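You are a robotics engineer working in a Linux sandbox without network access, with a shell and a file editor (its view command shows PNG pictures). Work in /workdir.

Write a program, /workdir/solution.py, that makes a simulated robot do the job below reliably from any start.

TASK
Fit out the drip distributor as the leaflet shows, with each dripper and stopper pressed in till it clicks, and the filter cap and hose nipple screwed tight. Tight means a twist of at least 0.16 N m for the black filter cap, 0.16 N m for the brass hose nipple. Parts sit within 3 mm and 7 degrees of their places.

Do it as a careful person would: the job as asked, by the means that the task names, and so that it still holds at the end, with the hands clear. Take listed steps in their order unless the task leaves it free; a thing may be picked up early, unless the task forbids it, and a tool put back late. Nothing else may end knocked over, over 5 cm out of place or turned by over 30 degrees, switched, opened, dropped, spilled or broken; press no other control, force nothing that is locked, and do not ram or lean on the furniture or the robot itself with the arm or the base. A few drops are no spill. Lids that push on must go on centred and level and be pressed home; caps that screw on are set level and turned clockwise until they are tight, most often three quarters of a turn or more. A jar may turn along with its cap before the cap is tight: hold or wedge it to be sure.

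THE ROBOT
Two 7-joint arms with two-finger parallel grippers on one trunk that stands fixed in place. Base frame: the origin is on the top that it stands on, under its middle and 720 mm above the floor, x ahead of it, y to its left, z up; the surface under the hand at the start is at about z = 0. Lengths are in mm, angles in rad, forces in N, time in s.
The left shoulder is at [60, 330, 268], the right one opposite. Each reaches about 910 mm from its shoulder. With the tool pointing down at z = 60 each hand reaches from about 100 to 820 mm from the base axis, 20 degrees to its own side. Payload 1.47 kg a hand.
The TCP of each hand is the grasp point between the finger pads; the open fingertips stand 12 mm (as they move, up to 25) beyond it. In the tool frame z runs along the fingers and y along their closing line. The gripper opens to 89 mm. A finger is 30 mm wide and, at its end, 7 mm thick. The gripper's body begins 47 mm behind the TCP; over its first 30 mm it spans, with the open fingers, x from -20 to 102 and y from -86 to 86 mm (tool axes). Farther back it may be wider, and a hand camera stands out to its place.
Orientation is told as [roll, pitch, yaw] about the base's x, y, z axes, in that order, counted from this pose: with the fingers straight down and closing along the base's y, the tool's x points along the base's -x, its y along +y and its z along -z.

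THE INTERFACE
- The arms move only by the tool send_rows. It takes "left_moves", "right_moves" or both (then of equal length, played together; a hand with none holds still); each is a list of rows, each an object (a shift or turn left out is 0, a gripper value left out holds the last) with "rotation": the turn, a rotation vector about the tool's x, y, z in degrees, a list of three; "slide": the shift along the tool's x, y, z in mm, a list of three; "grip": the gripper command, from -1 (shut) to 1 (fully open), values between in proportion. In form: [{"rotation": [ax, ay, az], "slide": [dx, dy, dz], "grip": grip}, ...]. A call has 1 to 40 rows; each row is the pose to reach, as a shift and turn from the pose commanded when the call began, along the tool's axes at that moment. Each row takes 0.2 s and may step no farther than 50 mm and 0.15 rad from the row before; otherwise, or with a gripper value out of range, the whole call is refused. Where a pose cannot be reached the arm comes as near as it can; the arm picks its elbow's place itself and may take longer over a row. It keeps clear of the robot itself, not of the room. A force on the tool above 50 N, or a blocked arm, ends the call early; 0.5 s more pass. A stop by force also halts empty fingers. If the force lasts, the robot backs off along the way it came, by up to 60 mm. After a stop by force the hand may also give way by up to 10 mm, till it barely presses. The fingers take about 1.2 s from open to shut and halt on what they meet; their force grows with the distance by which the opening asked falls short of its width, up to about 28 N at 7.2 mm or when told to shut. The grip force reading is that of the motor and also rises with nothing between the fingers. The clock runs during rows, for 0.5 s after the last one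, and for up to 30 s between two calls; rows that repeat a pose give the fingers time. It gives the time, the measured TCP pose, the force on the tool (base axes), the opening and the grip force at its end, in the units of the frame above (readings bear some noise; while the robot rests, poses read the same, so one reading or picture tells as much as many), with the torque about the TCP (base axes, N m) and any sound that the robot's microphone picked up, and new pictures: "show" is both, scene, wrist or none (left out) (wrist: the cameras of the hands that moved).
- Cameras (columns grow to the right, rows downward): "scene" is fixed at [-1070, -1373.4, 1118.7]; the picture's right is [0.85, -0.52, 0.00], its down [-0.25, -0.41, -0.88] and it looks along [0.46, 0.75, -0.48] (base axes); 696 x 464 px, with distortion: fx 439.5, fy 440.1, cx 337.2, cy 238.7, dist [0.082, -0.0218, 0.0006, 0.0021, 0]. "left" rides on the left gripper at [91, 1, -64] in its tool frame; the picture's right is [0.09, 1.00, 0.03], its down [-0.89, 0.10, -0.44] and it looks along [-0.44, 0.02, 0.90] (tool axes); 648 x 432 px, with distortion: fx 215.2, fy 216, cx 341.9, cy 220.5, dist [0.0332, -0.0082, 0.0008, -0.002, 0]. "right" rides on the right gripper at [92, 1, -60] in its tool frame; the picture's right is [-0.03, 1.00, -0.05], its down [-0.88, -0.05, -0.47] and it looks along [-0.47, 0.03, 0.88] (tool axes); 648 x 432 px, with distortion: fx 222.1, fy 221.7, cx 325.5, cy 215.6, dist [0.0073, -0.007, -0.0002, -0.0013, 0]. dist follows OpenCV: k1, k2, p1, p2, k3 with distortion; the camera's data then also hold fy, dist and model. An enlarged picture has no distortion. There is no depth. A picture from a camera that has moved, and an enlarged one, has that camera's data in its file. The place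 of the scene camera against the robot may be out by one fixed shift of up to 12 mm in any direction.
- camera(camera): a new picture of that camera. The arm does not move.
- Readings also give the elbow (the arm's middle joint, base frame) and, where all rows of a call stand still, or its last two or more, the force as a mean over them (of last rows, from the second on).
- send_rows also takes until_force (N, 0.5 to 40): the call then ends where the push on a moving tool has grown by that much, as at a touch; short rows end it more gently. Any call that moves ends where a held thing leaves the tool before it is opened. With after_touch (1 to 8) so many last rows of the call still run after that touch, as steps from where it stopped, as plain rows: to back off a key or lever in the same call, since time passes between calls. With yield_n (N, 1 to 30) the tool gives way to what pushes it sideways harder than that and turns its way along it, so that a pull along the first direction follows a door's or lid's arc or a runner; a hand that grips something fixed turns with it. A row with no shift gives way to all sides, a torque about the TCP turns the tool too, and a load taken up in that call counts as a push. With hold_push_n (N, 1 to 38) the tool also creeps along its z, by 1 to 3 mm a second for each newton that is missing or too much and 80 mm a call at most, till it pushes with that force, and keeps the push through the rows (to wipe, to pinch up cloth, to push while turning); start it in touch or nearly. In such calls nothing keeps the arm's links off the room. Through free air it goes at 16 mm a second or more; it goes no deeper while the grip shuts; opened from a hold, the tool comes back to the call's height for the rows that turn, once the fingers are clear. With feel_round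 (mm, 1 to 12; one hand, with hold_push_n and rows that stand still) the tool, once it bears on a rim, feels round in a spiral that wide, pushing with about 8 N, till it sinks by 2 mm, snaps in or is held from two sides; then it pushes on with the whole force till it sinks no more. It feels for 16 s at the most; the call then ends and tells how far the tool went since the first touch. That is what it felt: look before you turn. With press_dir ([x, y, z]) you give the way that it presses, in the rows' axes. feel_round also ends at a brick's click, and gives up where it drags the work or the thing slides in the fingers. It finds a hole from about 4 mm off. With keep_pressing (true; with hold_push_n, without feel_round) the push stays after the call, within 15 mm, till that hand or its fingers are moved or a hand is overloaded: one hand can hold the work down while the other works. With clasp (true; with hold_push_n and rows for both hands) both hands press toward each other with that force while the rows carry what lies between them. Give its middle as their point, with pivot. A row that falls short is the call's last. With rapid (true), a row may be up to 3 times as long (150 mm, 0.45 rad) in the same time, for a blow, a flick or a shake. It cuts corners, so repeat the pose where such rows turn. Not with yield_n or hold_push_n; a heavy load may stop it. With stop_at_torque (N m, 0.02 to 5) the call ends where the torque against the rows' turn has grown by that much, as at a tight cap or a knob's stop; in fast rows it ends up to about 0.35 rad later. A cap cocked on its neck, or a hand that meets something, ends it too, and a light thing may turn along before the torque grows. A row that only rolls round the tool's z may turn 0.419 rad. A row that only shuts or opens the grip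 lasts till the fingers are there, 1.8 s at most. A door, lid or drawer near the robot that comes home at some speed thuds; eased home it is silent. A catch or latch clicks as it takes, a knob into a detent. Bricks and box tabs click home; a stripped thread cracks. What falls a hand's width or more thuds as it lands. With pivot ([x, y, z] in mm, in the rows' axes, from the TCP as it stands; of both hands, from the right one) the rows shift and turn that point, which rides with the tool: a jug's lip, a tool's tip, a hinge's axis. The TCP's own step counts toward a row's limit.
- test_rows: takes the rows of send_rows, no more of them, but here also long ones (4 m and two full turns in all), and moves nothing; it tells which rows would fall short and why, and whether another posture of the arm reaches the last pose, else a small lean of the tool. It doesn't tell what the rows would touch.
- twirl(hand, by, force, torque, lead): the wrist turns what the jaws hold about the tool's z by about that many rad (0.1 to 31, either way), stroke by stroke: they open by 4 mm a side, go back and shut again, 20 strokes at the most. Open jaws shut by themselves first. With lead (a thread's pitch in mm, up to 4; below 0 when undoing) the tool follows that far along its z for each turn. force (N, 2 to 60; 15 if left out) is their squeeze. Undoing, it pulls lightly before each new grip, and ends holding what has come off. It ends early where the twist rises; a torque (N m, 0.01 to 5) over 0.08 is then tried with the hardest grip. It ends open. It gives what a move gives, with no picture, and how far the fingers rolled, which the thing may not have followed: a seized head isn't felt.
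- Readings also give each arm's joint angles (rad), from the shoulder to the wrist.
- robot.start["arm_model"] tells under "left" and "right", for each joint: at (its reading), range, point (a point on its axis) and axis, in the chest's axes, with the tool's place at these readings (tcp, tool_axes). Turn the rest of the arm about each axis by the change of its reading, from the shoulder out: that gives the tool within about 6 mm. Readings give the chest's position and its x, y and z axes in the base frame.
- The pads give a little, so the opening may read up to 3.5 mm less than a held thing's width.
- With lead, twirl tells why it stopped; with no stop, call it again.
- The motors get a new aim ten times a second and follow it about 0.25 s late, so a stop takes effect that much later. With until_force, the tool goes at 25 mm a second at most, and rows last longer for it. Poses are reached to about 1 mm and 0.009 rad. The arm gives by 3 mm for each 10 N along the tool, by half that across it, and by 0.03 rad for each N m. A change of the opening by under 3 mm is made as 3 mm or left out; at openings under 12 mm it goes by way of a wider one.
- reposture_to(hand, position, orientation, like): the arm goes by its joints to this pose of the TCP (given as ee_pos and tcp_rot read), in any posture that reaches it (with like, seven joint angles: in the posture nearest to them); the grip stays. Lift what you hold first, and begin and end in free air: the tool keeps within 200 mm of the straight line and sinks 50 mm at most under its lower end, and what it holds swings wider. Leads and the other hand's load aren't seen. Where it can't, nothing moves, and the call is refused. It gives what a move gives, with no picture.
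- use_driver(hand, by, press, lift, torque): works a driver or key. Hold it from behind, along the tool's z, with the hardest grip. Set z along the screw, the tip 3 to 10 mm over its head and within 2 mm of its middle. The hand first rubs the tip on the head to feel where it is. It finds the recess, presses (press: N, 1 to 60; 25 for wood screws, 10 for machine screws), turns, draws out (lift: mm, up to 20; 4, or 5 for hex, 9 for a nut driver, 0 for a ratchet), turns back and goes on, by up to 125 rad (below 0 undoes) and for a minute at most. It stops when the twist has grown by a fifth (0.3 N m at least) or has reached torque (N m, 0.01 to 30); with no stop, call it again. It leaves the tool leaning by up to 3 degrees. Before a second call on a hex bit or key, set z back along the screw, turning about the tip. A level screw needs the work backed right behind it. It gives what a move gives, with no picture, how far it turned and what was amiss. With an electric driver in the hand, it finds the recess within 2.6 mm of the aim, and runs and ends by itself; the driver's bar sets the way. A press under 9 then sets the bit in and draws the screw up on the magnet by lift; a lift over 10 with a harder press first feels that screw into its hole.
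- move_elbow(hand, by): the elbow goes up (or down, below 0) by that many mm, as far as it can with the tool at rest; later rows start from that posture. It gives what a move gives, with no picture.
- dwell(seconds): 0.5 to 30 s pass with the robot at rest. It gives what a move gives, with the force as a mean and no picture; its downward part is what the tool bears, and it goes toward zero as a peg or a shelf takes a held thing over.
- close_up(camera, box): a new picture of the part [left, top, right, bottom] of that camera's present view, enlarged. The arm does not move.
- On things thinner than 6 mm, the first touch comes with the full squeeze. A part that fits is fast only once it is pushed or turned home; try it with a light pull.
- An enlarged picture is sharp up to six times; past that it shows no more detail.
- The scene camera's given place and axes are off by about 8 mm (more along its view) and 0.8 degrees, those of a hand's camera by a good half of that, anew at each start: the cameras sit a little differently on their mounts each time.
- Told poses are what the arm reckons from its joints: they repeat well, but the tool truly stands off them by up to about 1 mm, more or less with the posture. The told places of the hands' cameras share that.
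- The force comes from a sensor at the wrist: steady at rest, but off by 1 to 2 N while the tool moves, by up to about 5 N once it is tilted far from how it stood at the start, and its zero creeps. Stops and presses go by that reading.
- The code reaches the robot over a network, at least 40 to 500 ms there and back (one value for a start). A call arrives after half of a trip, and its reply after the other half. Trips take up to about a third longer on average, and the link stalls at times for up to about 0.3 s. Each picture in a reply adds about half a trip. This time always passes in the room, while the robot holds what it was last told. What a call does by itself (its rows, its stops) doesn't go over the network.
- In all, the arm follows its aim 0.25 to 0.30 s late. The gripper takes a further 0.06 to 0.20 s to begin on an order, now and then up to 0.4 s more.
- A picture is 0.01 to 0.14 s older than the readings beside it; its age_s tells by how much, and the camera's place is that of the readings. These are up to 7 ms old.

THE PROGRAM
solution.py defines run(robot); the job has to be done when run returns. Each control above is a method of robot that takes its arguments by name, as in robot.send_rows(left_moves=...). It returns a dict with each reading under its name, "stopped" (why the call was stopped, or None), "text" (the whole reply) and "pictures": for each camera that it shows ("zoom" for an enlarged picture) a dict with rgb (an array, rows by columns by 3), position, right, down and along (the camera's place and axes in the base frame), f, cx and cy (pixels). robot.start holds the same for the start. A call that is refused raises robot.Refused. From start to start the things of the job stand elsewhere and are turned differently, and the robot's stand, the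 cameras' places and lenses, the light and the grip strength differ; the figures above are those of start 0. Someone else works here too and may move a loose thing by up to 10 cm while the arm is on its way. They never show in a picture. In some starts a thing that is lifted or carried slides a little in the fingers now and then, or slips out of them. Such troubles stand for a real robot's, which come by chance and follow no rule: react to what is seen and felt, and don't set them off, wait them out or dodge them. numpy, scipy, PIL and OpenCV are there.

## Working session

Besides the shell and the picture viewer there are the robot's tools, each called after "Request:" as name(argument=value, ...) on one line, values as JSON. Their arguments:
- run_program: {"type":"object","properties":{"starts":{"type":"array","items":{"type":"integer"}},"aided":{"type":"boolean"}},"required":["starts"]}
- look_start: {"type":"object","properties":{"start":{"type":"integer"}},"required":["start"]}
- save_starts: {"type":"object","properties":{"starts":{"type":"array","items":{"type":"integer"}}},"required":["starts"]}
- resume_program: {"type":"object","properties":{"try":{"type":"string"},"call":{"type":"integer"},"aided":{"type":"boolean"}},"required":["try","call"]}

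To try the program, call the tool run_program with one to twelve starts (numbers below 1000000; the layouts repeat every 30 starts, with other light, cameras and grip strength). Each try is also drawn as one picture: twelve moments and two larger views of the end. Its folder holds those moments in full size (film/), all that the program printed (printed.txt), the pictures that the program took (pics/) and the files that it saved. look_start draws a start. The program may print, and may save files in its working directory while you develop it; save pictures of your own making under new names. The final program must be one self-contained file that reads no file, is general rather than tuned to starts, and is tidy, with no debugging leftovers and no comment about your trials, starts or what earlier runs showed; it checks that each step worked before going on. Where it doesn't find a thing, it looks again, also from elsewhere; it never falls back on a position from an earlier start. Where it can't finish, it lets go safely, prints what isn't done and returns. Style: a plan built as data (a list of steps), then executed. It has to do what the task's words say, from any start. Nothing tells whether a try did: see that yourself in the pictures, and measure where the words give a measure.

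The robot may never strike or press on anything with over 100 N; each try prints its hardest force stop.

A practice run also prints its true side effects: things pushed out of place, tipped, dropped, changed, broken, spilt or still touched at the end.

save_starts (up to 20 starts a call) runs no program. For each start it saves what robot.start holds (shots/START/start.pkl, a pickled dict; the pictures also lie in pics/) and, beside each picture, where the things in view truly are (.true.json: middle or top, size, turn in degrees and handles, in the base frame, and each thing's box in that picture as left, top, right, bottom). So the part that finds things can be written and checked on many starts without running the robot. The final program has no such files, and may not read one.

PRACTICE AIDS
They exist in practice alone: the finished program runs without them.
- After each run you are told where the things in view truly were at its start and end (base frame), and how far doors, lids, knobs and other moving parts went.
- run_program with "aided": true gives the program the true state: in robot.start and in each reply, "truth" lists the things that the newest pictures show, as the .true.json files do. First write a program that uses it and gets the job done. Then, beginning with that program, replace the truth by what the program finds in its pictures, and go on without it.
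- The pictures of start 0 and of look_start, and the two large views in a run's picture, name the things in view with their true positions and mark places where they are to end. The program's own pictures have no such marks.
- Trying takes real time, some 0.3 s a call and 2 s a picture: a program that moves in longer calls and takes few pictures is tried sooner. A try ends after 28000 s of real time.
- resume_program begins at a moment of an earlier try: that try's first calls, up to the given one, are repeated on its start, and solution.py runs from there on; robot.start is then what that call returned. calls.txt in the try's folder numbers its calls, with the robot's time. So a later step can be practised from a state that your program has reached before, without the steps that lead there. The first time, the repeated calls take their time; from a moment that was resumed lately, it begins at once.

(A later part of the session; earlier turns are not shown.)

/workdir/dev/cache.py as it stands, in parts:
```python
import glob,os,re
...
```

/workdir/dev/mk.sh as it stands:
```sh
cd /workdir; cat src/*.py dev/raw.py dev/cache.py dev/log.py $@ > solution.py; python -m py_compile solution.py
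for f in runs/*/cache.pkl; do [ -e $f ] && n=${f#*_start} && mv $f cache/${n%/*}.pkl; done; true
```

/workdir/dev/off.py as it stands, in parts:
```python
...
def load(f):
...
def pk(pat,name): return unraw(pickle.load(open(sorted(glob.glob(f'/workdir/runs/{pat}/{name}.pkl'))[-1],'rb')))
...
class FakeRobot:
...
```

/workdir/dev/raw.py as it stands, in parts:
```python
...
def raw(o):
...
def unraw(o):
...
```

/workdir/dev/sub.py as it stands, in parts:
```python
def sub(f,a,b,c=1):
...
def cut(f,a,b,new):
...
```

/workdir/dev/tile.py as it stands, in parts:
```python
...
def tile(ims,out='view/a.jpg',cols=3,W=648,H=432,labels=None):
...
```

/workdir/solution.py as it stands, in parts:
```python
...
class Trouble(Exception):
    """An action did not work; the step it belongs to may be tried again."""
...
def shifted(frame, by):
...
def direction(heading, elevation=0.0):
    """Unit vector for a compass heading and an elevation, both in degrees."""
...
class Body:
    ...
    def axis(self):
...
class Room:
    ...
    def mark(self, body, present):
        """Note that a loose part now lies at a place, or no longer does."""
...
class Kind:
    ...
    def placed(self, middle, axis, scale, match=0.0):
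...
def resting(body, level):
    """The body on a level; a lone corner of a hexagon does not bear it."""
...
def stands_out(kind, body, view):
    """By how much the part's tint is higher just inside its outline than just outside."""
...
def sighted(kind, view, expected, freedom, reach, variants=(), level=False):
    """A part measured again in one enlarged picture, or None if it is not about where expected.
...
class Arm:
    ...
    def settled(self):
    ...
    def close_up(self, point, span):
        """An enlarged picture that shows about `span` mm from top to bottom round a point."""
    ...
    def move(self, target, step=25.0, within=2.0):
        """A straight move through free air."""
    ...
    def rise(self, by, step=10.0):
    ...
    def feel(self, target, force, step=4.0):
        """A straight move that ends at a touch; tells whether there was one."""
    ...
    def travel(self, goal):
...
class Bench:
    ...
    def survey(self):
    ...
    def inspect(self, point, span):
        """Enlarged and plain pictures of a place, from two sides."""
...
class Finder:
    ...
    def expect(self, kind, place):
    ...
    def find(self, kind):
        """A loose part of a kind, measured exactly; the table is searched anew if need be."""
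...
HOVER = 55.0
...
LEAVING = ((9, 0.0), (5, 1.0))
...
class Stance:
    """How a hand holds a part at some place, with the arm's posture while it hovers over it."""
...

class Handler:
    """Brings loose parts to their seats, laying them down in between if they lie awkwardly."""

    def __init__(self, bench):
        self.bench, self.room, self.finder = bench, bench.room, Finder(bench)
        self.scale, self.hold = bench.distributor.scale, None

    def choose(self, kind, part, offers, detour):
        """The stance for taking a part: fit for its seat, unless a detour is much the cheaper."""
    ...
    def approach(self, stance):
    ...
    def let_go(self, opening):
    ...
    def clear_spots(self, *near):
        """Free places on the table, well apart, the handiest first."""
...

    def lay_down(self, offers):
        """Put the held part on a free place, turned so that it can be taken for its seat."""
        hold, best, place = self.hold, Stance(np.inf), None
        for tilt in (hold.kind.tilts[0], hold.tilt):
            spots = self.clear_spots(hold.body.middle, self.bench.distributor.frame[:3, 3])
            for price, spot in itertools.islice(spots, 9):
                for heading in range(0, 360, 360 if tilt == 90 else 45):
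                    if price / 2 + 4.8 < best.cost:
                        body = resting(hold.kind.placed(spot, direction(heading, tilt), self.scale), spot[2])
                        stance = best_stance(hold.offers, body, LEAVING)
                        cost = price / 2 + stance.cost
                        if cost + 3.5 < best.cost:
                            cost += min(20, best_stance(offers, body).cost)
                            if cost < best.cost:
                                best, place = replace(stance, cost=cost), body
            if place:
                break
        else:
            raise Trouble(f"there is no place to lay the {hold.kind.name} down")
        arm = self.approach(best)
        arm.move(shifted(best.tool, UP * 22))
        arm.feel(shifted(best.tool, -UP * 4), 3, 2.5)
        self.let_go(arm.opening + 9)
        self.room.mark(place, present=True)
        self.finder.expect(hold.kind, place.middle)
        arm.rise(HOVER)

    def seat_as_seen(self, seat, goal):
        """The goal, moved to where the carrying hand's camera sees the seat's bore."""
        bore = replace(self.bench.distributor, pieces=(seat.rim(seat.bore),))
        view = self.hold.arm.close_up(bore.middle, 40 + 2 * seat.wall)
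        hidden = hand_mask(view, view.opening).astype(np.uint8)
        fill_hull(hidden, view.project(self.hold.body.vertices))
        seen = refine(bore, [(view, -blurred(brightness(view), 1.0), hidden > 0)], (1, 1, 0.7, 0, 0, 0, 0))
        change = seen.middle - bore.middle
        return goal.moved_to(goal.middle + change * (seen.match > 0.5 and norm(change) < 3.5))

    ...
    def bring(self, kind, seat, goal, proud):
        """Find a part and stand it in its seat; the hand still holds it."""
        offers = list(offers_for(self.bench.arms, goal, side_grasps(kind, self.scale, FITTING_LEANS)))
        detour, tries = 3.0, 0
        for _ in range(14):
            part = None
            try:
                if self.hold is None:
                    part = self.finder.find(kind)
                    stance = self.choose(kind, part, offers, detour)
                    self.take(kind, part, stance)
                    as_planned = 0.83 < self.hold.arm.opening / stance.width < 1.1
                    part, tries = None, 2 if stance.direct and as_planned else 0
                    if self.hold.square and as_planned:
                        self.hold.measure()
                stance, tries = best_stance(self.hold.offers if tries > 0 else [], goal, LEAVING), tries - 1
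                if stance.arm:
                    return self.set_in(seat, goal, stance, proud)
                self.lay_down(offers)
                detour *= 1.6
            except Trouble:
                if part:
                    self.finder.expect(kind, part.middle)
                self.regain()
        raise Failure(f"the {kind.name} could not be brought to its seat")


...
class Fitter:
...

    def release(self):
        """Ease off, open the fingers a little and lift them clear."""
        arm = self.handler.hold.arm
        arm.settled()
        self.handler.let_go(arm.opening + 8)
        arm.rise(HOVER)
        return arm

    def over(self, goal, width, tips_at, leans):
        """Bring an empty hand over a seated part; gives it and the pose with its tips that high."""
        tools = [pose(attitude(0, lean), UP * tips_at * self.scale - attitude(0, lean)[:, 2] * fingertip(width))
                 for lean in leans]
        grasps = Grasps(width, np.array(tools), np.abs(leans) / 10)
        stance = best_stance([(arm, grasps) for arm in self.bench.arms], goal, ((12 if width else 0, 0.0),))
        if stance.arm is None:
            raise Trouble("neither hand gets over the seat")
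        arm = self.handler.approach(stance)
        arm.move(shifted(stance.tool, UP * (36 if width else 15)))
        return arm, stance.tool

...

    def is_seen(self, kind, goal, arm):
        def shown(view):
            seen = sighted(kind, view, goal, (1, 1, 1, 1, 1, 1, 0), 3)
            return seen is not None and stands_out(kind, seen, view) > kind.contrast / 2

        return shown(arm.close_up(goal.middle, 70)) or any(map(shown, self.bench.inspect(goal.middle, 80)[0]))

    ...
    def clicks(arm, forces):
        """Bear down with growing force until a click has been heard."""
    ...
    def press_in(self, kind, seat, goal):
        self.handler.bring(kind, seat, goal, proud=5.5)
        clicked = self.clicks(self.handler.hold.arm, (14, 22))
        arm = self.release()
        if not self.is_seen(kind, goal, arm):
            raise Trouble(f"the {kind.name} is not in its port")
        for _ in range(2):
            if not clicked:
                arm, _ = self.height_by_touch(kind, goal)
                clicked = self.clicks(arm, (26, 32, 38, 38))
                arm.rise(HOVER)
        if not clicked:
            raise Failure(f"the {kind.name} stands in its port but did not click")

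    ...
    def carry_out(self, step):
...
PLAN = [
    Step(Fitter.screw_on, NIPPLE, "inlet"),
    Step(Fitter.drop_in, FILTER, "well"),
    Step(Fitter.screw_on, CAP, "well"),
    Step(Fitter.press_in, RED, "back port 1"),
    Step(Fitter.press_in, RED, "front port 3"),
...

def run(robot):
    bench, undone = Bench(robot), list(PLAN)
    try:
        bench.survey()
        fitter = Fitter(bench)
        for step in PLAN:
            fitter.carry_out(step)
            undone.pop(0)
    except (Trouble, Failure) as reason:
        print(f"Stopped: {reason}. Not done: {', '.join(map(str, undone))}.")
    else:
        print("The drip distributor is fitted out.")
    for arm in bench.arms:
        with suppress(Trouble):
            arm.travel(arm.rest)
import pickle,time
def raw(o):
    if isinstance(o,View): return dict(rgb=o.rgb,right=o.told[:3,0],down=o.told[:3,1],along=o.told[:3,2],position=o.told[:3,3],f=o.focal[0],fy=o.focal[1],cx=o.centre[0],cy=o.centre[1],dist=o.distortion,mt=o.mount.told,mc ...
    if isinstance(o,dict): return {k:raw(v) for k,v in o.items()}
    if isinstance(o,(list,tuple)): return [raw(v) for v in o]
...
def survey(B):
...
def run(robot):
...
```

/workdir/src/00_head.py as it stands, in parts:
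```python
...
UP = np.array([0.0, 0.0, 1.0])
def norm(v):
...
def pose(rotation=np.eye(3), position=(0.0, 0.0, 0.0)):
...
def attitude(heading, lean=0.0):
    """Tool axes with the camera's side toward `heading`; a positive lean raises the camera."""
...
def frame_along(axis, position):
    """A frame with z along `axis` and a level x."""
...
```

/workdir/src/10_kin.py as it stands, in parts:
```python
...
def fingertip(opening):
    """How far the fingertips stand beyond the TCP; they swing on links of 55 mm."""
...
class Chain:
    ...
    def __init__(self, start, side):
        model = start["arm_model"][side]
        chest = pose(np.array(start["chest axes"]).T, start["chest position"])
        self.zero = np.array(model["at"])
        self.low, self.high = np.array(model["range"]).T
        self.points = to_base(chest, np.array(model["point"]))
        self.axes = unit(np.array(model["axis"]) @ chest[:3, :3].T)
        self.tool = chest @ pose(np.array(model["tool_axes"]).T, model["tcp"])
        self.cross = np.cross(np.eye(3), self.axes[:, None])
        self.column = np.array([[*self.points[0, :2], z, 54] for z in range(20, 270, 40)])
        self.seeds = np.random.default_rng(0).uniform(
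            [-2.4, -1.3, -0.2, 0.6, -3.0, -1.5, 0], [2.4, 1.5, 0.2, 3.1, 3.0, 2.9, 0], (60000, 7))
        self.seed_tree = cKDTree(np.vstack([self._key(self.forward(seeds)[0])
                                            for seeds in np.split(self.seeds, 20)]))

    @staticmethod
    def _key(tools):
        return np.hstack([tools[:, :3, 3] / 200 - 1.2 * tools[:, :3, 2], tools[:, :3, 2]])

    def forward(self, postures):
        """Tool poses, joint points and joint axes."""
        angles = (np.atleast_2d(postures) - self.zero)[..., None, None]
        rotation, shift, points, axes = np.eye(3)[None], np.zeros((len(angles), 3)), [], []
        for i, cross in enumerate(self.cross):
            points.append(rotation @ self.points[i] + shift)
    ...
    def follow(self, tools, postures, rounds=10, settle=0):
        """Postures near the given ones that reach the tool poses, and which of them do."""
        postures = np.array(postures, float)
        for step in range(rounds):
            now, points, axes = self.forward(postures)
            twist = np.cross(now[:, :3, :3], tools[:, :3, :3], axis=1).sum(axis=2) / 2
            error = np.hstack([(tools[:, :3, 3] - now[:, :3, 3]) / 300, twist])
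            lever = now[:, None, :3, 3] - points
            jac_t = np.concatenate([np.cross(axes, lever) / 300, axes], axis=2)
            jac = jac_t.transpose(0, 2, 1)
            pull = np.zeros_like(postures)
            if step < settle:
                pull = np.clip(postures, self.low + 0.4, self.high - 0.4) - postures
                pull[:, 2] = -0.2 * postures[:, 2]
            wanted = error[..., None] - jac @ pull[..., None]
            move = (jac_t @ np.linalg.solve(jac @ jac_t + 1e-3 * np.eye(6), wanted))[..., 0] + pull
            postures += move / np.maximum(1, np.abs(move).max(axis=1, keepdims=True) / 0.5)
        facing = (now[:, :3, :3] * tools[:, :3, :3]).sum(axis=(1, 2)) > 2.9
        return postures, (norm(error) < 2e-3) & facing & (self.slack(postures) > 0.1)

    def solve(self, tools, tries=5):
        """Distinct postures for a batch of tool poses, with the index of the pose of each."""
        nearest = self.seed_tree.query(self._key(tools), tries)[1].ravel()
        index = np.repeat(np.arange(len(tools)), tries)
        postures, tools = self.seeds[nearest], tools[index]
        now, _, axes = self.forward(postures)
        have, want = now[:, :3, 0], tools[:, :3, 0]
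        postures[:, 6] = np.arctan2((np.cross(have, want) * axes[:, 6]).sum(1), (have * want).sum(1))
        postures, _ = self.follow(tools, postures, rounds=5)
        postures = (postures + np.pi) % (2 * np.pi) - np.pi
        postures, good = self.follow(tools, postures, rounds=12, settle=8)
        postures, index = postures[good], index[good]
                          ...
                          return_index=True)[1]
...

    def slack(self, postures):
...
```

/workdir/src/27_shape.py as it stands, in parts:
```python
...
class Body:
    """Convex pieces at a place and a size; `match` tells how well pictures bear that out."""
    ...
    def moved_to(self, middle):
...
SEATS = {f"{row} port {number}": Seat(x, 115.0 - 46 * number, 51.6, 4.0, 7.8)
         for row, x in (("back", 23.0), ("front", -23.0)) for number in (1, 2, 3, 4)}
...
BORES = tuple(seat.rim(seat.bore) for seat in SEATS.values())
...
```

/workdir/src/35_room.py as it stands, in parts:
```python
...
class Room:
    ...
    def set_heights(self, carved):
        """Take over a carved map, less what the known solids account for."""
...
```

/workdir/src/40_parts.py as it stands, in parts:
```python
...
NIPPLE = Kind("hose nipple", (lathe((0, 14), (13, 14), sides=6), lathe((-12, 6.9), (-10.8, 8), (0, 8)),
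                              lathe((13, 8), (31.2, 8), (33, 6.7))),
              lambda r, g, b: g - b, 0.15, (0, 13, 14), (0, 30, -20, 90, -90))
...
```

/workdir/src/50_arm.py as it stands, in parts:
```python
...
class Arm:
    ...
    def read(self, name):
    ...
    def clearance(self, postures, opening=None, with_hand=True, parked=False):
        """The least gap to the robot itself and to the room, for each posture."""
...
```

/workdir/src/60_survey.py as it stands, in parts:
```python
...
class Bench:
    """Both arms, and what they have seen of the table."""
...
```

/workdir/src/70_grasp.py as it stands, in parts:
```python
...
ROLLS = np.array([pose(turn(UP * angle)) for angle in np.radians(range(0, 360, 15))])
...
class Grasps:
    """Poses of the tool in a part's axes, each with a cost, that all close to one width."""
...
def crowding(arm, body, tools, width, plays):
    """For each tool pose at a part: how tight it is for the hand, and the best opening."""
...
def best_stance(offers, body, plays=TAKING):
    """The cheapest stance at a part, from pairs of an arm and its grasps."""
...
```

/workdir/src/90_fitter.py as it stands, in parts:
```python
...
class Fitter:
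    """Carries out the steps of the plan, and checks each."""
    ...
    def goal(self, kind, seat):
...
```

```bash
cd /workdir; cat src/40_parts.py src/60_survey.py src/65_find.py; ls runs/020_start34 runs/020_start34/film | head -60
```

```text
# ---------------------------------------------------------------- the loose parts

@dataclass(frozen=True)
class Kind:
    """A kind of part.  Its z points up when it is fitted, and z = 0 is then level with the rim."""
    name: str
    pieces: tuple           # convex pieces, the bulkiest first
    tint: object            # from red, green and blue: high on the part, low on the table
    contrast: float         # how much that tint stands out, at least
    waist: tuple            # where the pads take it: from z, to z, radius
    tilts: tuple            # the elevations of its axis to look for

    @property
    def foot(self):
        return float(np.vstack(self.pieces)[:, 2].min())

    @property
    def head(self):
        return float(np.vstack(self.pieces)[:, 2].max())

    def placed(self, middle, axis, scale, match=0.0):
        return Body(self.pieces, frame_along(axis, middle), scale, match).moved_to(middle)


def gaudy(red, green):
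    return 2 * np.maximum(0, abs(red - green) - 0.25)


STEM = lathe((-10, 2.8), (-8.8, 4), (0, 4))
DRIPPER = (lathe((0, 9.2), (0.8, 10), (13.1, 10), (14, 9.1)), STEM,
           lathe((14, 2.8), (18.8, 2.8), (23, 1.9)))
ANY_TILT = (0, -39, 31, 67, 90, -65, -90)

RED = Kind("red dripper", DRIPPER, lambda r, g, b: r - g - abs(g - b) / 2, 0.3, (0.5, 13.5, 10), ANY_TILT)
GREEN = replace(RED, name="green dripper", tint=lambda r, g, b: g - np.maximum(r, b), contrast=0.15)
BLUE = replace(RED, name="blue dripper", tint=lambda r, g, b: b - (r + g) / 2)
WHITE = Kind("white stopper", (lathe((0, 8), (13, 8), (14, 7)), STEM),
             lambda r, g, b: b - gaudy(r, g), 0.16, (0.3, 13.5, 8), ANY_TILT)
NIPPLE = Kind("hose nipple", (lathe((0, 14), (13, 14), sides=6), lathe((-12, 6.9), (-10.8, 8), (0, 8)),
                              lathe((13, 8), (31.2, 8), (33, 6.7))),
              lambda r, g, b: g - b, 0.15, (0, 13, 14), (0, 30, -20, 90, -90))
FILTER = Kind("mesh filter", (lathe((-34.5, 11), (-33.5, 12.1), (18.5, 12.1), (19.5, 11)),),
              lambda r, g, b: b + 3 * np.maximum(g - b, 0) - 3 * gaudy(r, g), 0.15, (-30, 18.5, 12), (90, 0))
CAP = Kind("filter cap", (lathe((-12, 21.5), (24.3, 21.5), (26, 20.3)),),
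           lambda r, g, b: b - 1.4 * r - gaudy(r, g), 0.07, (-10, 24, 21.5), (90, 0))


def resting(body, level):
    """The body on a level; a lone corner of a hexagon does not bear it."""
    heights = np.sort(body.vertices[:, 2])
    return replace(body, frame=shifted(body.frame, UP * (level - min(heights[2], heights[0] + 1.9))))


def stands_out(kind, body, view):
    """By how much the part's tint is higher just inside its outline than just outside."""
    marks, tint = body.outline(view), kind.tint(*cv2.split(shades(view)))
    if not len(marks.pixels):
        return 0.0
    steps = view.pixels_per_mm(body.middle) * np.array([[-3.0], [2.0]])
    inside, outside = sample(tint, marks.pixels[:, None] + steps * marks.normals[:, None]).T
    return float(np.median(inside - outside))


def colour_sight(view, hidden):
    return view, blurred(view.rgb, 1.0), hidden


def identify(kind, zooms, near, scale, table):
    """The part that two enlarged pictures show near a place, or None."""
    first, second = zooms
    guesses = [kind.placed(near, direction(heading, tilt), scale) for tilt in kind.tilts
               for heading in range(0, 360, 360 if abs(tilt) == 90 else 30 if abs(tilt) > 60 else 15)]
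    paired = []
    ranked = sorted(search(first, kind.tint, guesses, 22, 0.9), key=lambda body: -merit(kind, body, [first]))
    for one in ranked[:10]:
        for two in search(second, kind.tint, [one], 14, 0.9):
            rays = [view.bearings(view.project(body.middle[None])) for view, body in zip(zooms, (one, two))]
            (middle,), (miss,) = crossing(first, rays[0], second, rays[1])
            paired.append(replace(one.moved_to(middle), match=one.match + two.match - 10 * abs(miss)))
    sights, fits = [colour_sight(view, ~unhidden(view)) for view in zooms], []
    for body in sorted(paired, key=lambda body: -merit(kind, body, zooms))[:4]:
        body = refine(body, sights, (4, 4, 4, 15, 15, 15, 0))
        height = body.middle[2] - resting(body, table).middle[2]
        if body.match > 0.68 and -8 < height < 60 and max(stands_out(kind, body, v) for v in zooms) > kind.contrast:
            usual = abs(elevation_of(body.axis) - kind.tilts[0]) < 8 and height < 7
            if usual:
                body = kind.placed(body.middle, direction(heading_of(body.axis), kind.tilts[0]), scale, body.match)
            if usual or height < 2:
                body = replace(refine(resting(body, table), sights[:1], (3, 3, 0, 0, 0, 3, 0)), match=body.match)
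            fits.append(body)
    return max(fits, key=lambda body: merit(kind, body, zooms), default=None)


def merit(kind, body, views):
    usual = abs(elevation_of(body.axis) - kind.tilts[0]) < 8
    return body.match + 0.06 * usual + nozzle_evidence(body, views)


def nozzle_evidence(body, views):
    """A dripper's stem is coloured and its nozzle black, which tells them apart end on."""
    if body.pieces is not DRIPPER:
        return 0.0
    votes = []
    for view in views:
        way = np.sign(body.axis @ (view.pose[:3, 3] - body.middle))
        rings = body.point([lathe((6.5 + 15.5 * way, 1)), lathe((7 + 7 * way, 7.5))])
        end, face = np.median(sample(view.rgb, view.project(rings)).max(axis=2), axis=1)
        votes.append(way * np.sign(0.7 * face - end))
    return 0.1 * np.mean(votes)


def sighted(kind, view, expected, freedom, reach, variants=(), level=False):
    """A part measured again in one enlarged picture, or None if it is not about where expected.

    The freedom is given in the tool's axes, or for a part that keeps its level in the base's."""
    axes = np.eye(3) if level else view.tool[:3, :3]
    finger_edges = hand_mask(view, view.opening, 1.2) & ~hand_mask(view, view.opening, -1.2)
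    starts = [expected] + search(view, kind.tint, [expected, *variants], reach, 0.6, finger_edges)[:2]
    if level:
        starts = [body.moved_to(view.on_level(view.project(body.middle), expected.middle[2])) for body in starts]
    fits = [refine(body, [colour_sight(view, finger_edges)], freedom, (2.0, 1.0, 0.5), axes) for body in starts]
    best = max(fits, key=lambda body: body.match - 0.025 * norm(body.vertices - expected.vertices).max())
    return best if best.match > 0.55 else None


def likely_places(kind, views, room, scale, fallen=False):
    """Scores and places where the views show a patch of the part's tint and size."""
    usual = resting(kind.placed(np.zeros(3), direction(0, kind.tilts[0]), scale), room.table)
    level = usual.middle[2] if kind.tilts[0] == 0 else usual.vertices[:, 2].max()
    radius = scale * (kind.waist[2] if kind.tilts[0] else 0.33 * (kind.head - kind.foot))
    around = np.array([direction(heading) for heading in range(0, 360, 15)])
    on_block = room.solid[::2, ::2] > 26
    on_table = (morphed(room.loose, cv2.MORPH_OPEN, 31) < 12) & ~room.stands
    for lift, possible, weight in ((4, on_table & ~on_block, 1.0), (38, on_block, 0.5))[:1 + fallen]:
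        tint = overlay(views, (kind.tint(*cv2.split(shades(view))) for view in views), level + lift)
        blob = blurred(tint, 0.4 * radius / MAP_STEP) - blurred(tint, 1.2 * radius / MAP_STEP)
        peaks = room.grid[(blob == ndimage.maximum_filter(blob, 9)) & (blob > kind.contrast / 12) & possible]
        inside, outside = (map_at(tint, peaks[:, None] + share * radius * around) for share in (0.5, 1.75))
        for peak, within, without in zip(peaks, inside, outside):
            score = np.percentile(within, 25) - np.percentile(without, 75)
            if score > kind.contrast / 3 and -90 < peak[0] < 600:
                yield weight * score, peak + UP * (usual.middle[2] + lift)


# ---------------------------------------------------------------- looking round

FIRST_LOOKS = ((330, 330, 0), (400, 70, -10), (170, 70, -120), (330, 500, 40))  # x, y, heading
SURVEY_HEIGHT = 480.0
STAND = (lathe((14, 65)), slab((-95, -50), (-42, 42), 55), slab((-86, 81), (-65.5, 65.5), 0))


class Bench:
    """Both arms, and what they have seen of the table."""

    def __init__(self, robot):
        self.room, readings = Room(), dict(robot.start)
        self.arms = left, right = [Arm(robot, side, readings, self.room) for side in ("left", "right")]
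        left.other, right.other = right, left
        self.views, self.distributor = [], None
        self.room.set_heights(TALLEST * ~(self.room.near(left.base, 210) | self.room.near(right.base, 210)))
        for arm in self.arms:
            self.room.solids += [arm.base + piece for piece in STAND]
            self.room.stands |= footprint(arm.base + np.vstack(STAND), MAP_STEP)

    def use(self, arm):
        """Give one arm the room by parking the other."""
        arm.other.travel(arm.other.rest)
        return arm

    def first_looks(self):
        """Pictures from high over anything that may stand on the table."""
        for arm in self.arms:
            arm.move(shifted(arm.tool, UP * max(0.0, 400 - arm.tool[2, 3])), 40)
            arm.grip(FULL_OPENING)
        order = sorted(self.arms, key=lambda arm: -arm.outward * arm.tool[1, 3])
        for arm, looks in zip(order * 2, [FIRST_LOOKS[:1]] * 2 + [FIRST_LOOKS[1:]] * 2):
            for x, y, heading in looks:
                eye = np.array([x, y * arm.outward, SURVEY_HEIGHT])
                arm.travel_to_any([arm.looking(eye, heading * arm.outward)])
                self.views.append(arm.settled().look())

    def chart(self):
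        """Calibrate the cameras and map the table from the pictures taken so far."""
        for arm in self.arms:
            calibrate([view for view in self.views if view.mount is arm.mount])
        self.room.table = table_height(self.views)
        self.room.set_heights(carve_heights(self.views, self.room.table))
        self.distributor = spot_distributor(self.views, self.room.table)

    def choose_rests(self):
        """An idle arm waits high up, turned well aside if the work is on its side."""
        for arm in self.arms:
            wanted = 110 if arm.outward * self.distributor.frame[1, 3] > -100 else 35
            headings = arm.outward * np.array([10, 35, 70, 110])
            postures, index = arm.chain.solve(np.array([
                pose(attitude(h), arm.base + 330 * direction(h) + UP * 440) for h in headings]))
            cost = (np.abs(np.abs(headings[index]) - wanted) / 20 + arm.chain.strain(postures)
                    + np.abs(postures[:, 4]) + np.maximum(0, 25 - arm.clearance(postures)))
            arm.rest = postures[cost.argmin()]

    def look_at(self, point, eye, earlier=(), favourite=None):
        """Bring the handier arm's camera near `eye`, with an open view of a point; gives the arm."""
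        offers = []
        for arm in sorted(self.arms, key=lambda arm: (arm is not favourite, norm(arm.base - eye))):
            if not offers or offers[0][0] > 3:
                cost, posture = arm.viewpoint(point, eye, earlier)
                offers.append((cost + 2 * len(offers), posture, arm))
        _, posture, arm = min(offers, key=lambda offer: offer[0])
        if posture is None:
            raise Trouble("neither camera gets a view of the place")
        self.use(arm).travel(posture)
        if arm.opening < FULL_OPENING - 3:
            arm.grip(FULL_OPENING)
        return arm.settled()

    def sweep(self, height=400.0, shift=0.0):
        """Pictures of the table all round the distributor."""
        views = []
        for x, y in ((380, 400), (120, 400), (120, 60), (420, 130), (420, -150), (400, -430), (120, -330)):
            point = np.array([x, self.distributor.frame[1, 3] + y + shift, self.room.table])
            with suppress(Trouble):
                views.append(self.look_at(point, point + UP * height).look())
        return views

    def measure_distributor(self):
        """Find the distributor and the rack beside it exactly, from three places."""
        rough, arm, zooms, rack_zooms = self.distributor, None, [], []
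        for along in (40, -170, 170):
            arm = self.look_at(rough.point([0, along / 2, 40]), rough.point([50, along, 310]),
                               [view.pose[:3, 3] for view in zooms], arm)
            self.views.append(arm.look())
            zooms.append(arm.close_up(rough.point([0, 48, 50]), 320))
            rack_zooms.append(arm.close_up(rough.point([15, -190, 17]), 280))
        found = fit_holes(rough, zooms, 30, range(-8, 9, 2), range(-12, 13, 3))
        if found.match < 0.4:
            raise Trouble("the distributor's ports were not found")
        rack = Body(RACK_HOLES, pose(found.frame[:3, :3], found.point([15, -190, 0])), found.scale)
        rack = fit_holes(rack, rack_zooms[1::-1], 60, range(-16, 17, 2), (0,))
        self.distributor = found
        self.room.table = (self.room.table + found.frame[2, 3]) / 2
        self.room.carved = carve_heights(self.views, self.room.table)
        self.room.add_solid(replace(found, pieces=HOUSING))
        if rack.match > 0.3:
            self.room.add_solid(replace(rack, pieces=RACK))

    def survey(self):
        self.first_looks()
        self.chart()
        self.choose_rests()
        self.views += self.sweep()
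        self.chart()
        self.measure_distributor()

    def inspect(self, point, span):
        """Enlarged and plain pictures of a place, from two sides."""
        arm, zooms, views = None, [], []
        for aside in (0, 85):
            eye = point + UP * 235 + aside * self.distributor.frame[:3, 0]
            arm = self.look_at(point, eye, [view.pose[:3, 3] for view in views], arm)
            views.append(arm.look())
            zooms.append(arm.close_up(point, span))
        return zooms, views


class Finder:
    """Keeps the places where loose parts may lie, and goes to look at them."""

    def __init__(self, bench):
        self.bench, self.leads, self.checked = bench, {}, []

    def leads_for(self, kind):
        if kind.name not in self.leads:
            self.leads[kind.name] = []
            self.gather(kind, self.bench.views, fallen=False)
        return self.leads[kind.name]

    def gather(self, kind, views, around=None, fallen=True):
        """Add the leads that some pictures give, near the kit or within a hand's view of a point."""
        bench, leads = self.bench, self.leads_for(kind)
        for score, place in likely_places(kind, views, bench.room, bench.distributor.scale, fallen):
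            if around is None:
                score *= 1 if abs(place[1] - bench.distributor.frame[1, 3]) < 520 else 0.3
            elif norm(place - around) > 260:
                continue
            known = self.checked + [other for _, other in leads]
            if all(norm((place - other)[:2]) > 14 for other in known):
                leads.append((score, place))

    def expect(self, kind, place):
        self.leads_for(kind).append((np.inf, place))

    def examine(self, kind, place):
        bench, leads = self.bench, self.leads_for(kind)
        self.checked.append(place)
        zooms, views = bench.inspect(place, 80 + 20 * (kind.tilts[0] == 90))
        part = identify(kind, zooms, place, bench.distributor.scale, bench.room.table)
        if part is None or any(norm(bench.room.fitted[:, :3] - part.middle) < 12):
            self.gather(kind, views, place)
            return None
        leads.append((kind.contrast, place))
        leads[:] = [lead for lead in leads if norm((lead[1] - part.middle)[:2]) > 16]
        return part

    def find(self, kind):
        """A loose part of a kind, measured exactly; the table is searched anew if need be."""
        leads = self.leads_for(kind)
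        for sweep in (None, (380, 0), (300, 130), (400, -560), (400, 560)):
            self.checked = []
            if sweep:
                leads.clear()
                self.gather(kind, self.bench.sweep(*sweep) or self.bench.views)
            for _ in range(7):
                leads.sort(key=lambda lead: lead[0])
                with suppress(Trouble):
                    part = self.examine(kind, leads.pop()[1]) if leads else None
                    if part:
                        return part
        raise Failure(f"no loose {kind.name} was found")


runs/020_start34:
calls.txt
d001_26_id.jpg
d002_37_hover.jpg
d003_44_hand.jpg
d004_57_hand.jpg
d005_57_seat.jpg
d006_84_id.jpg
d007_98_hover.jpg
d008_108_id.jpg
d009_117_hover.jpg
d010_126_id.jpg
d011_139_hover.jpg
d012_158_id.jpg
d013_168_hover.jpg
d014_185_id.jpg
d015_196_hover.jpg
d016_202_hand.jpg
d017_206_hand.jpg
d018_206_seat.jpg
d019_232_id.jpg
d020_243_hover.jpg
d021_249_hand.jpg
d022_252_hand.jpg
d023_252_seat.jpg
film
film.png
k002_hover.pkl
k003_hand.pkl
k004_hand.pkl
k007_hover.pkl
k009_hover.pkl
k011_hover.pkl
k013_hover.pkl
k015_hover.pkl
k016_hand.pkl
k017_hand.pkl
k020_hover.pkl
k021_hand.pkl
k022_hand.pkl
log.txt
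pics
printed.txt
solution.py

runs/020_start34/film:
00_0s.png
01_22s.png
02_40s.png
03_60s.png
04_80s.png
05_97s.png
06_119s.png
07_140s.png
08_167s.png
09_196s.png
10_229s.png
11_268s.png
```

```bash
cd /workdir; cat >> dev/off.py <<'E'
def bench_c(n):
    D=pickle.load(open(f'/workdir/cache/{n}.pkl','rb')); B=Bench(FakeRobot(D['start']))
    B.room.table,B.room.solids=D['z'],D['solids']; B.room.set_heights(D['carved'].astype(np.float32)); B.distributor=Body(BORES,*D['d']); B.views=unraw(D['views'])
    for a,r,m in zip(B.arms,D['rest'],D['mc']): a.rest=r; a.mount.correction=m; a.readings[a.side+'_joint angles']=r
    return D,B
E
cat > dev/t11.py <<'E'
exec(open('/workdir/dev/off.py').read())
D,B=bench_c(34); F=Fitter(B); goal=F.goal(NIPPLE,SEATS['inlet']); print(goal.frame[:3,3],B.room.table)
width=28*F.scale; tips=max(13-16,8)
tool=pose(attitude(0,0),UP*tips*F.scale-attitude(0,0)[:,2]*fingertip(width))
arm=B.arms[0]; frame=frame_along(goal.axis,goal.frame[:3,3]); tools=frame@ROLLS@tool
print(crowding(arm,goal,tools,width,((12,0.),)))
options={"opening": width + 10, "with_hand": False, "parked": True}
p,i=arm.chain.solve(tools); print(i, arm.clearance(p,**options), p[:3])
print(arm.chain.low,arm.chain.high)
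E
python dev/t11.py
```

```text
Traceback (most recent call last):
  File "/workdir/dev/t11.py", line 2, in <module>
    D,B=bench_c(34); F=Fitter(B); goal=F.goal(NIPPLE,SEATS['inlet']); print(goal.frame[:3,3],B.room.table)
        ~~~~~~~^^^^
  File "<string>", line 69, in bench_c
KeyError: 'start'
```

View /workdir/runs/020_start34/film/03_60s.png

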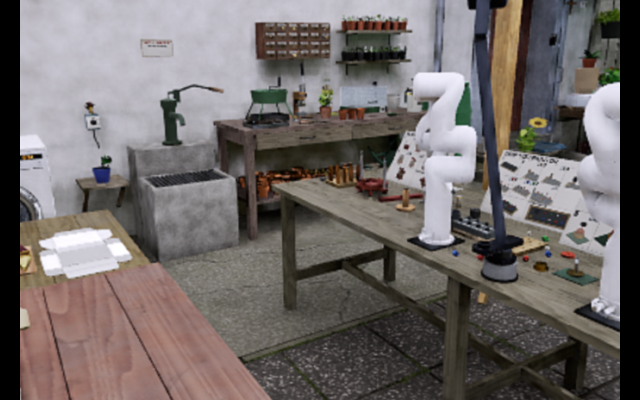

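```bash
cd /workdir; ls runs/*/all.pkl cache; python - <<'E'
s=open('dev/off.py').read()
s=s.replace("D=pickle.load(open(f'/workdir/cache/{n}.pkl','rb')); B=","D=pickle.load(open(f'/workdir/cache/{n}.pkl','rb'))\n    if 'start' not in D: D['start']=pk(f'*t{n}','all')['start']\n    B=")
open('dev/off.py','w').write(s)
E
python dev/t11.py
```

```text
runs/013_start30/all.pkl
runs/013_start55/all.pkl
runs/014_start30/all.pkl
runs/014_start32/all.pkl
runs/014_start34/all.pkl
runs/014_start36/all.pkl
runs/014_start39/all.pkl
runs/014_start42/all.pkl
runs/014_start46/all.pkl

cache:
30.pkl
32.pkl
34.pkl
36.pkl
39.pkl
42.pkl
46.pkl
55.pkl
[221.43 464.51  38.95] -8.36086468986979
(array([0., 0., 0., 0., 0., 0., 0., 0., 0., 0., 0., 0., 0., 0., 0., 0., 0., 0., 0., 0., 0., 0., 0., 0.]), array([39.43, 39.43, 39.43, 39.43, 39.43, 39.43, 39.43, 39.43, 39.43, 39.43, 39.43, 39.43, 39.43, 39.43, 39.43, 39.43, 39.43, 39.43, 39.43, 39.43, 39.43, 39.43, 39.43,
       39.43]))
[] [] []
[-3.05 -2.02 -3.05 -0.05 -3.05 -1.66 -3.05] [3.05 2.06 3.05 3.16 3.05 3.11 3.05]
```

```bash
cd /workdir; cat >> dev/t11.py <<'E'
ch=arm.chain
print(ch.points,ch.axes,ch.zero)
for q4 in (0,.3,.6,1,1.5,2,2.5,3,3.15):
    t,P,A=ch.forward(np.array([0,0,0,q4,0,0,0.])); print(q4,norm(P[0,5]-P[0,1]),P[0,5],t[0,:3,3])
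P=np.random.default_rng(0).uniform(ch.low,ch.high,(3000,7))
p,g=ch.follow(np.tile(tools[0],(3000,1,1)),P,60)
t=ch.forward(p)[0]; e=norm(t[:,:3,3]-tools[0][:3,3]); p=(p+np.pi)%(2*np.pi)-np.pi
ok=(e<1); print(ok.sum()); o=np.argsort(-ch.slack(p[ok]))[:10]; print(p[ok][o],ch.slack(p[ok])[o])
E
python dev/t11.py | tail -42
```

```text
[221.43 464.51  38.95] -8.36086468986979
(array([0., 0., 0., 0., 0., 0., 0., 0., 0., 0., 0., 0., 0., 0., 0., 0., 0., 0., 0., 0., 0., 0., 0., 0.]), array([39.43, 39.43, 39.43, 39.43, 39.43, 39.43, 39.43, 39.43, 39.43, 39.43, 39.43, 39.43, 39.43, 39.43, 39.43, 39.43, 39.43, 39.43, 39.43, 39.43, 39.43, 39.43, 39.43,
       39.43]))
[] [] []
[-3.05 -2.02 -3.05 -0.05 -3.05 -1.66 -3.05] [3.05 2.06 3.05 3.16 3.05 3.11 3.05]
[[ 59.87 330.01 268.  ]
 [ 59.87 330.01 268.  ]
 [ -3.32 228.7  535.6 ]
 [ 41.38 249.3  553.9 ]
 [349.26 409.03 608.7 ]
 [349.26 409.03 608.7 ]
 [414.96 447.24 511.7 ]] [[ 0.    0.   -1.  ]
 [-0.85  0.53  0.  ]
 [ 0.22  0.35 -0.91]
 [-0.48  0.85  0.21]
 [-0.86 -0.5   0.06]
 [-0.5   0.87  0.  ]
 [ 0.   -0.    1.  ]] [-1.01 -0.42  0.54  2.    0.21  1.51  2.62]
0 635.9531724403246 [ 34.83 329.96 903.46] [ -41.25  330.06 1150.24]
0.3 647.9990655085365 [139.51 329.96 911.09] [ 139.75  330.06 1169.33]
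0.6 645.5923169881954 [241.76 329.96 887.44] [ 318.3   330.06 1134.07]
1 620.0445441478003 [358.68 329.96 811.29] [ 525.22  330.07 1008.65]
1.5 553.8551338353063 [448.54 329.97 662.58] [689.31 330.08 755.93]
2 453.688665160585 [456.1  329.98 488.99] [712.15 330.09 455.48]
2.5 326.1873304094634 [379.51 329.99 333.03] [588.15 330.1  180.86]
3 181.09398242330133 [237.52 329.99 232.87] [347.67 330.11  -0.7 ]
3.15 136.7423600218616 [187.08 329.99 217.86] [261.09 330.11 -29.55]
2960
[[-2.35  0.36  1.88  2.67  2.57 -0.66 -1.55]
 [ 0.8  -0.37 -1.26  2.68  2.56 -0.67 -1.53]
 [-2.34  0.37  1.88  2.68  2.55 -0.67 -1.52]
 [-2.33  0.38  1.88  2.68  2.54 -0.67 -1.51]
 [-2.33  0.38  1.88  2.68  2.54 -0.67 -1.51]
 [ 0.81 -0.38 -1.26  2.68  2.53 -0.68 -1.5 ]
 [-2.32  0.39  1.88  2.68  2.52 -0.68 -1.49]
 [-2.32  0.4   1.88  2.68  2.52 -0.68 -1.48]
 [ 0.79 -0.35 -1.26  2.67  2.58 -0.66 -1.56]
 [-2.32  0.41  1.88  2.69  2.51 -0.69 -1.47]] [0.48 0.48 0.48 0.48 0.48 0.48 0.48 0.48 0.47 0.47]
```

```bash
cd /workdir; cat dev/sub.py; python - <<'E'
exec(open('dev/sub.py').read())
cut('10','        self.seeds = np.random','    @staticmethod\n    def _key','''        self.upright_seeds, self.swung_seeds = self._seeds(0.2), self._seeds(1.5)

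    def _seeds(self, swing):
        """Random postures with the elbow swung aside by no more than that, and their index."""
        seeds = np.random.default_rng(0).uniform([-2.4, -1.3, -swing, 0.6, -2.9, -1.5, 0],
                                                 [2.4, 1.5, swing, 3.1, 2.9, 2.9, 0], (60000, 7))
        keys = [self._key(self.forward(some)[0]) for some in np.split(seeds, 20)]
        return seeds, cKDTree(np.vstack(keys))

''')
cut('10','    def solve(self, tools, tries=5):','        now, _, axes = self.forward(postures)\n        have','''    def solve(self, tools):
        """Distinct postures for a batch of tool poses, with the index of the pose of each."""
        postures, index = self._solve(tools, *self.upright_seeds)
        hard = np.setdiff1d(np.arange(len(tools)), index[self.slack(postures) > 0.35])
        if not len(hard):
            return postures, index
        more, which = self._solve(tools[hard], *self.swung_seeds)
        return np.vstack([postures, more]), np.concatenate([index, hard[which]])

    def _solve(self, tools, seeds, tree, tries=5):
        nearest = tree.query(self._key(tools), tries)[1].ravel()
        index = np.repeat(np.arange(len(tools)), tries)
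        postures, tools = seeds[nearest], tools[index]
''')
sub('10','pull[:, 2] = -0.2 * postures[:, 2]','pull[:, 2] = np.clip(-0.2 * postures[:, 2], -0.07, 0.07)')
E
sed -n 50,75p src/10_kin.py; cat > dev/t11.py <<'E'
exec(open('/workdir/dev/off.py').read())
D,B=bench_c(34); F=Fitter(B); goal=F.goal(NIPPLE,SEATS['inlet']); print(goal.frame[:3,3],B.room.table)
width=28*F.scale; tips=max(13-16,8)
tool=pose(attitude(0,0),UP*tips*F.scale-attitude(0,0)[:,2]*fingertip(width))
for dx in (0,-20,-40,-60):
    g=goal.moved_to(goal.middle+[dx,dx*.8,0])
    t=time.time(); s=best_stance([(a,Grasps(width,tool[None],np.zeros(1))) for a in B.arms],g,((12,0.),)); print(s.cost,s.arm and s.arm.side,s.posture,time.time()-t)
E
python dev/t11.py; ls shots | wc -l; python - <<'E'
import json,glob,numpy as np
for n in range(30):
    f=glob.glob(f'/workdir/shots/{n}/pics/*.true.json'); 
    T=[t for g in f for t in (lambda d:d if isinstance(d,list) else d.get('things',d))(json.load(open(g)))]
    d=[t for t in T if 'distributor' in t['name'] and 'leaflet' not in t['name']]
    if d: print(n,np.round(d[0].get('centre',[0])),d[0].get('yaw',d[0].get('turn')),end=' | ')
E
```

```text
def sub(f,a,b,c=1):
    f='/workdir/src/'+f if not f.startswith('dev') else '/workdir/'+f
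    import glob
    f=glob.glob(f+'*')[0]
    s=open(f).read(); assert a in s,(f,a); open(f,'w').write(s.replace(a,b,c))
def cut(f,a,b,new):
    import glob
    f=glob.glob('/workdir/src/'+f+'*')[0]; s=open(f).read(); i=s.index(a); j=s.index(b,i+1) if b else len(s)
    open(f,'w').write(s[:i]+new+s[j:])
    """Kinematics of one arm, for batches of postures."""

    def __init__(self, start, side):
        model = start["arm_model"][side]
        chest = pose(np.array(start["chest axes"]).T, start["chest position"])
        self.zero = np.array(model["at"])
        self.low, self.high = np.array(model["range"]).T
        self.points = to_base(chest, np.array(model["point"]))
        self.axes = unit(np.array(model["axis"]) @ chest[:3, :3].T)
        self.tool = chest @ pose(np.array(model["tool_axes"]).T, model["tcp"])
        self.cross = np.cross(np.eye(3), self.axes[:, None])
        self.column = np.array([[*self.points[0, :2], z, 54] for z in range(20, 270, 40)])
        self.upright_seeds, self.swung_seeds = self._seeds(0.2), self._seeds(1.5)

    def _seeds(self, swing):
        """Random postures with the elbow swung aside by no more than that, and their index."""
        seeds = np.random.default_rng(0).uniform([-2.4, -1.3, -swing, 0.6, -2.9, -1.5, 0],
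                                                 [2.4, 1.5, swing, 3.1, 2.9, 2.9, 0], (60000, 7))
        keys = [self._key(self.forward(some)[0]) for some in np.split(seeds, 20)]
        return seeds, cKDTree(np.vstack(keys))

    @staticmethod
    def _key(tools):
        return np.hstack([tools[:, :3, 3] / 200 - 1.2 * tools[:, :3, 2], tools[:, :3, 2]])

    def forward(self, postures):
[221.43 464.51  38.95] -8.36086468986979
1.6450575951394881 left [-1.92 -0.45  0.96  2.61 -2.65 -0.86  0.48] 0.06273651123046875
1.8013569328735684 left [-1.89 -0.57  0.86  2.71 -2.59 -0.9   0.1 ] 0.060869693756103516
1.873290693664124 left [-1.61 -0.54  0.63  2.77 -2.73 -0.87  0.77] 0.06731486320495605
2.3942713580619577 left [-1.32 -0.57  0.4   2.84 -2.86 -0.86 -2.74] 0.06943368911743164
50
```

```bash
cd /workdir; python - <<'E'
exec(open('dev/sub.py').read())
sub('10','(60000, 7))','(40000, 7))')
cut('80','    def lay_down(self, offers):','    def seat_as_seen','''    def resting_place(self, offers, tilt, lift):
        """The stance for leaving the held part a little over a free place, and the part there."""
        hold, best, place = self.hold, Stance(np.inf), None
        spots = self.clear_spots(hold.body.middle, self.bench.distributor.frame[:3, 3])
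        for price, spot in itertools.islice(spots, 9):
            for heading in range(0, 360, 360 if tilt == 90 else 45):
                if price / 2 + 4.8 < best.cost:
                    body = hold.kind.placed(spot, direction(heading, tilt), self.scale)
                    stance = best_stance(hold.offers, resting(body, spot[2] + lift), LEAVING)
                    body, cost = resting(body, spot[2]), price / 2 + stance.cost
                    if cost + 3.5 < best.cost:
                        cost += min(20, best_stance(offers, body).cost)
                        if cost < best.cost:
                            best, place = replace(stance, cost=cost), body
        return best, place

    def lay_down(self, offers):
        """Put the held part on a free place, turned so that it can be taken for its seat."""
        hold = self.hold
        for lift, tilt in itertools.product((2, 12), (hold.kind.tilts[0], hold.tilt)):
            stance, place = self.resting_place(offers, tilt, lift)
            if place:
                break
        else:
            raise Trouble(f"there is no place to lay the {hold.kind.name} down")
        arm = self.approach(stance)
        arm.move(shifted(stance.tool, UP * 20))
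        arm.feel(shifted(stance.tool, -UP * (lift + 4)), 3, 2.5)
        self.let_go(arm.opening + 9)
        self.room.mark(place, present=True)
        self.finder.expect(hold.kind, place.middle)
        arm.rise(HOVER)

    def put_aside(self):
        """Let go safely of a part that is still held: on a free place, else straight below."""
        if self.hold:
            with suppress(Trouble):
                self.lay_down([])
        if self.hold:
            arm = self.hold.arm
            arm.feel(shifted(arm.tool, UP * (self.room.table - arm.tool[2, 3])), 3)
            self.let_go(arm.opening + 9)
            arm.rise(HOVER)

''')
sub('80','''        """Find a part and stand it in its seat; the hand still holds it."""''','''        """Find a part and stand it in its seat; a hand still holds it, unless it was found there."""''')
sub('80','''                    part = self.finder.find(kind)
''','''                    part = self.finder.find(kind)
                    if stands_in(part, goal, proud):
                        return None
''')
sub('80','''class Handler:''','''def stands_in(part, goal, proud):
    off = part.middle - goal.middle
    return part.axis[2] > 0.97 and norm(off[:2]) < 4 and off[2] < proud + 2


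class Handler:''')
cut('90','    def release(self):','    def over(','''    def release(self):
        """Ease off, open the fingers a little and lift them clear."""
        if self.handler.hold:
            arm = self.handler.hold.arm.settled()
            self.handler.let_go(arm.opening + 8)
            arm.rise(HOVER)

''')
cut('90','    def is_seen(self','    @staticmethod\n    def clicks','''    def is_seen(self, kind, goal, arm=None):
        """Whether a picture shows the part in its seat; one by the arm that is there may do."""
        def shown(view):
            seen = sighted(kind, view, goal, (1, 1, 1, 1, 1, 1, 0), 3)
            return seen is not None and stands_out(kind, seen, view) > kind.contrast / 2

        if arm and shown(arm.close_up(goal.middle, 70)):
            return True
        return any(map(shown, self.bench.inspect(goal.middle, 80)[0]))

''')
sub('90','''        clicked = self.clicks(self.handler.hold.arm, (14, 22))
        arm = self.release()
''','''        arm = self.handler.hold and self.handler.hold.arm
        clicked = arm and self.clicks(arm, (14, 22))
        self.release()
''')
cut('90','def run(robot):',None,'''def run(robot):
    bench, fitter, undone = Bench(robot), None, list(PLAN)
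    try:
        bench.survey()
        fitter = Fitter(bench)
        for step in PLAN:
            fitter.carry_out(step)
            undone.pop(0)
    except (Trouble, Failure) as reason:
        print(f"Stopped: {reason}. Not done: {', '.join(map(str, undone))}.")
        if fitter:
            with suppress(Trouble):
                fitter.handler.put_aside()
    else:
        print("The drip distributor is fitted out.")
    for arm in bench.arms:
        with suppress(Trouble):
            arm.travel(arm.rest)
''')
E
sh dev/mk.sh; wc -l solution.py
```

```text
2085 solution.py
```

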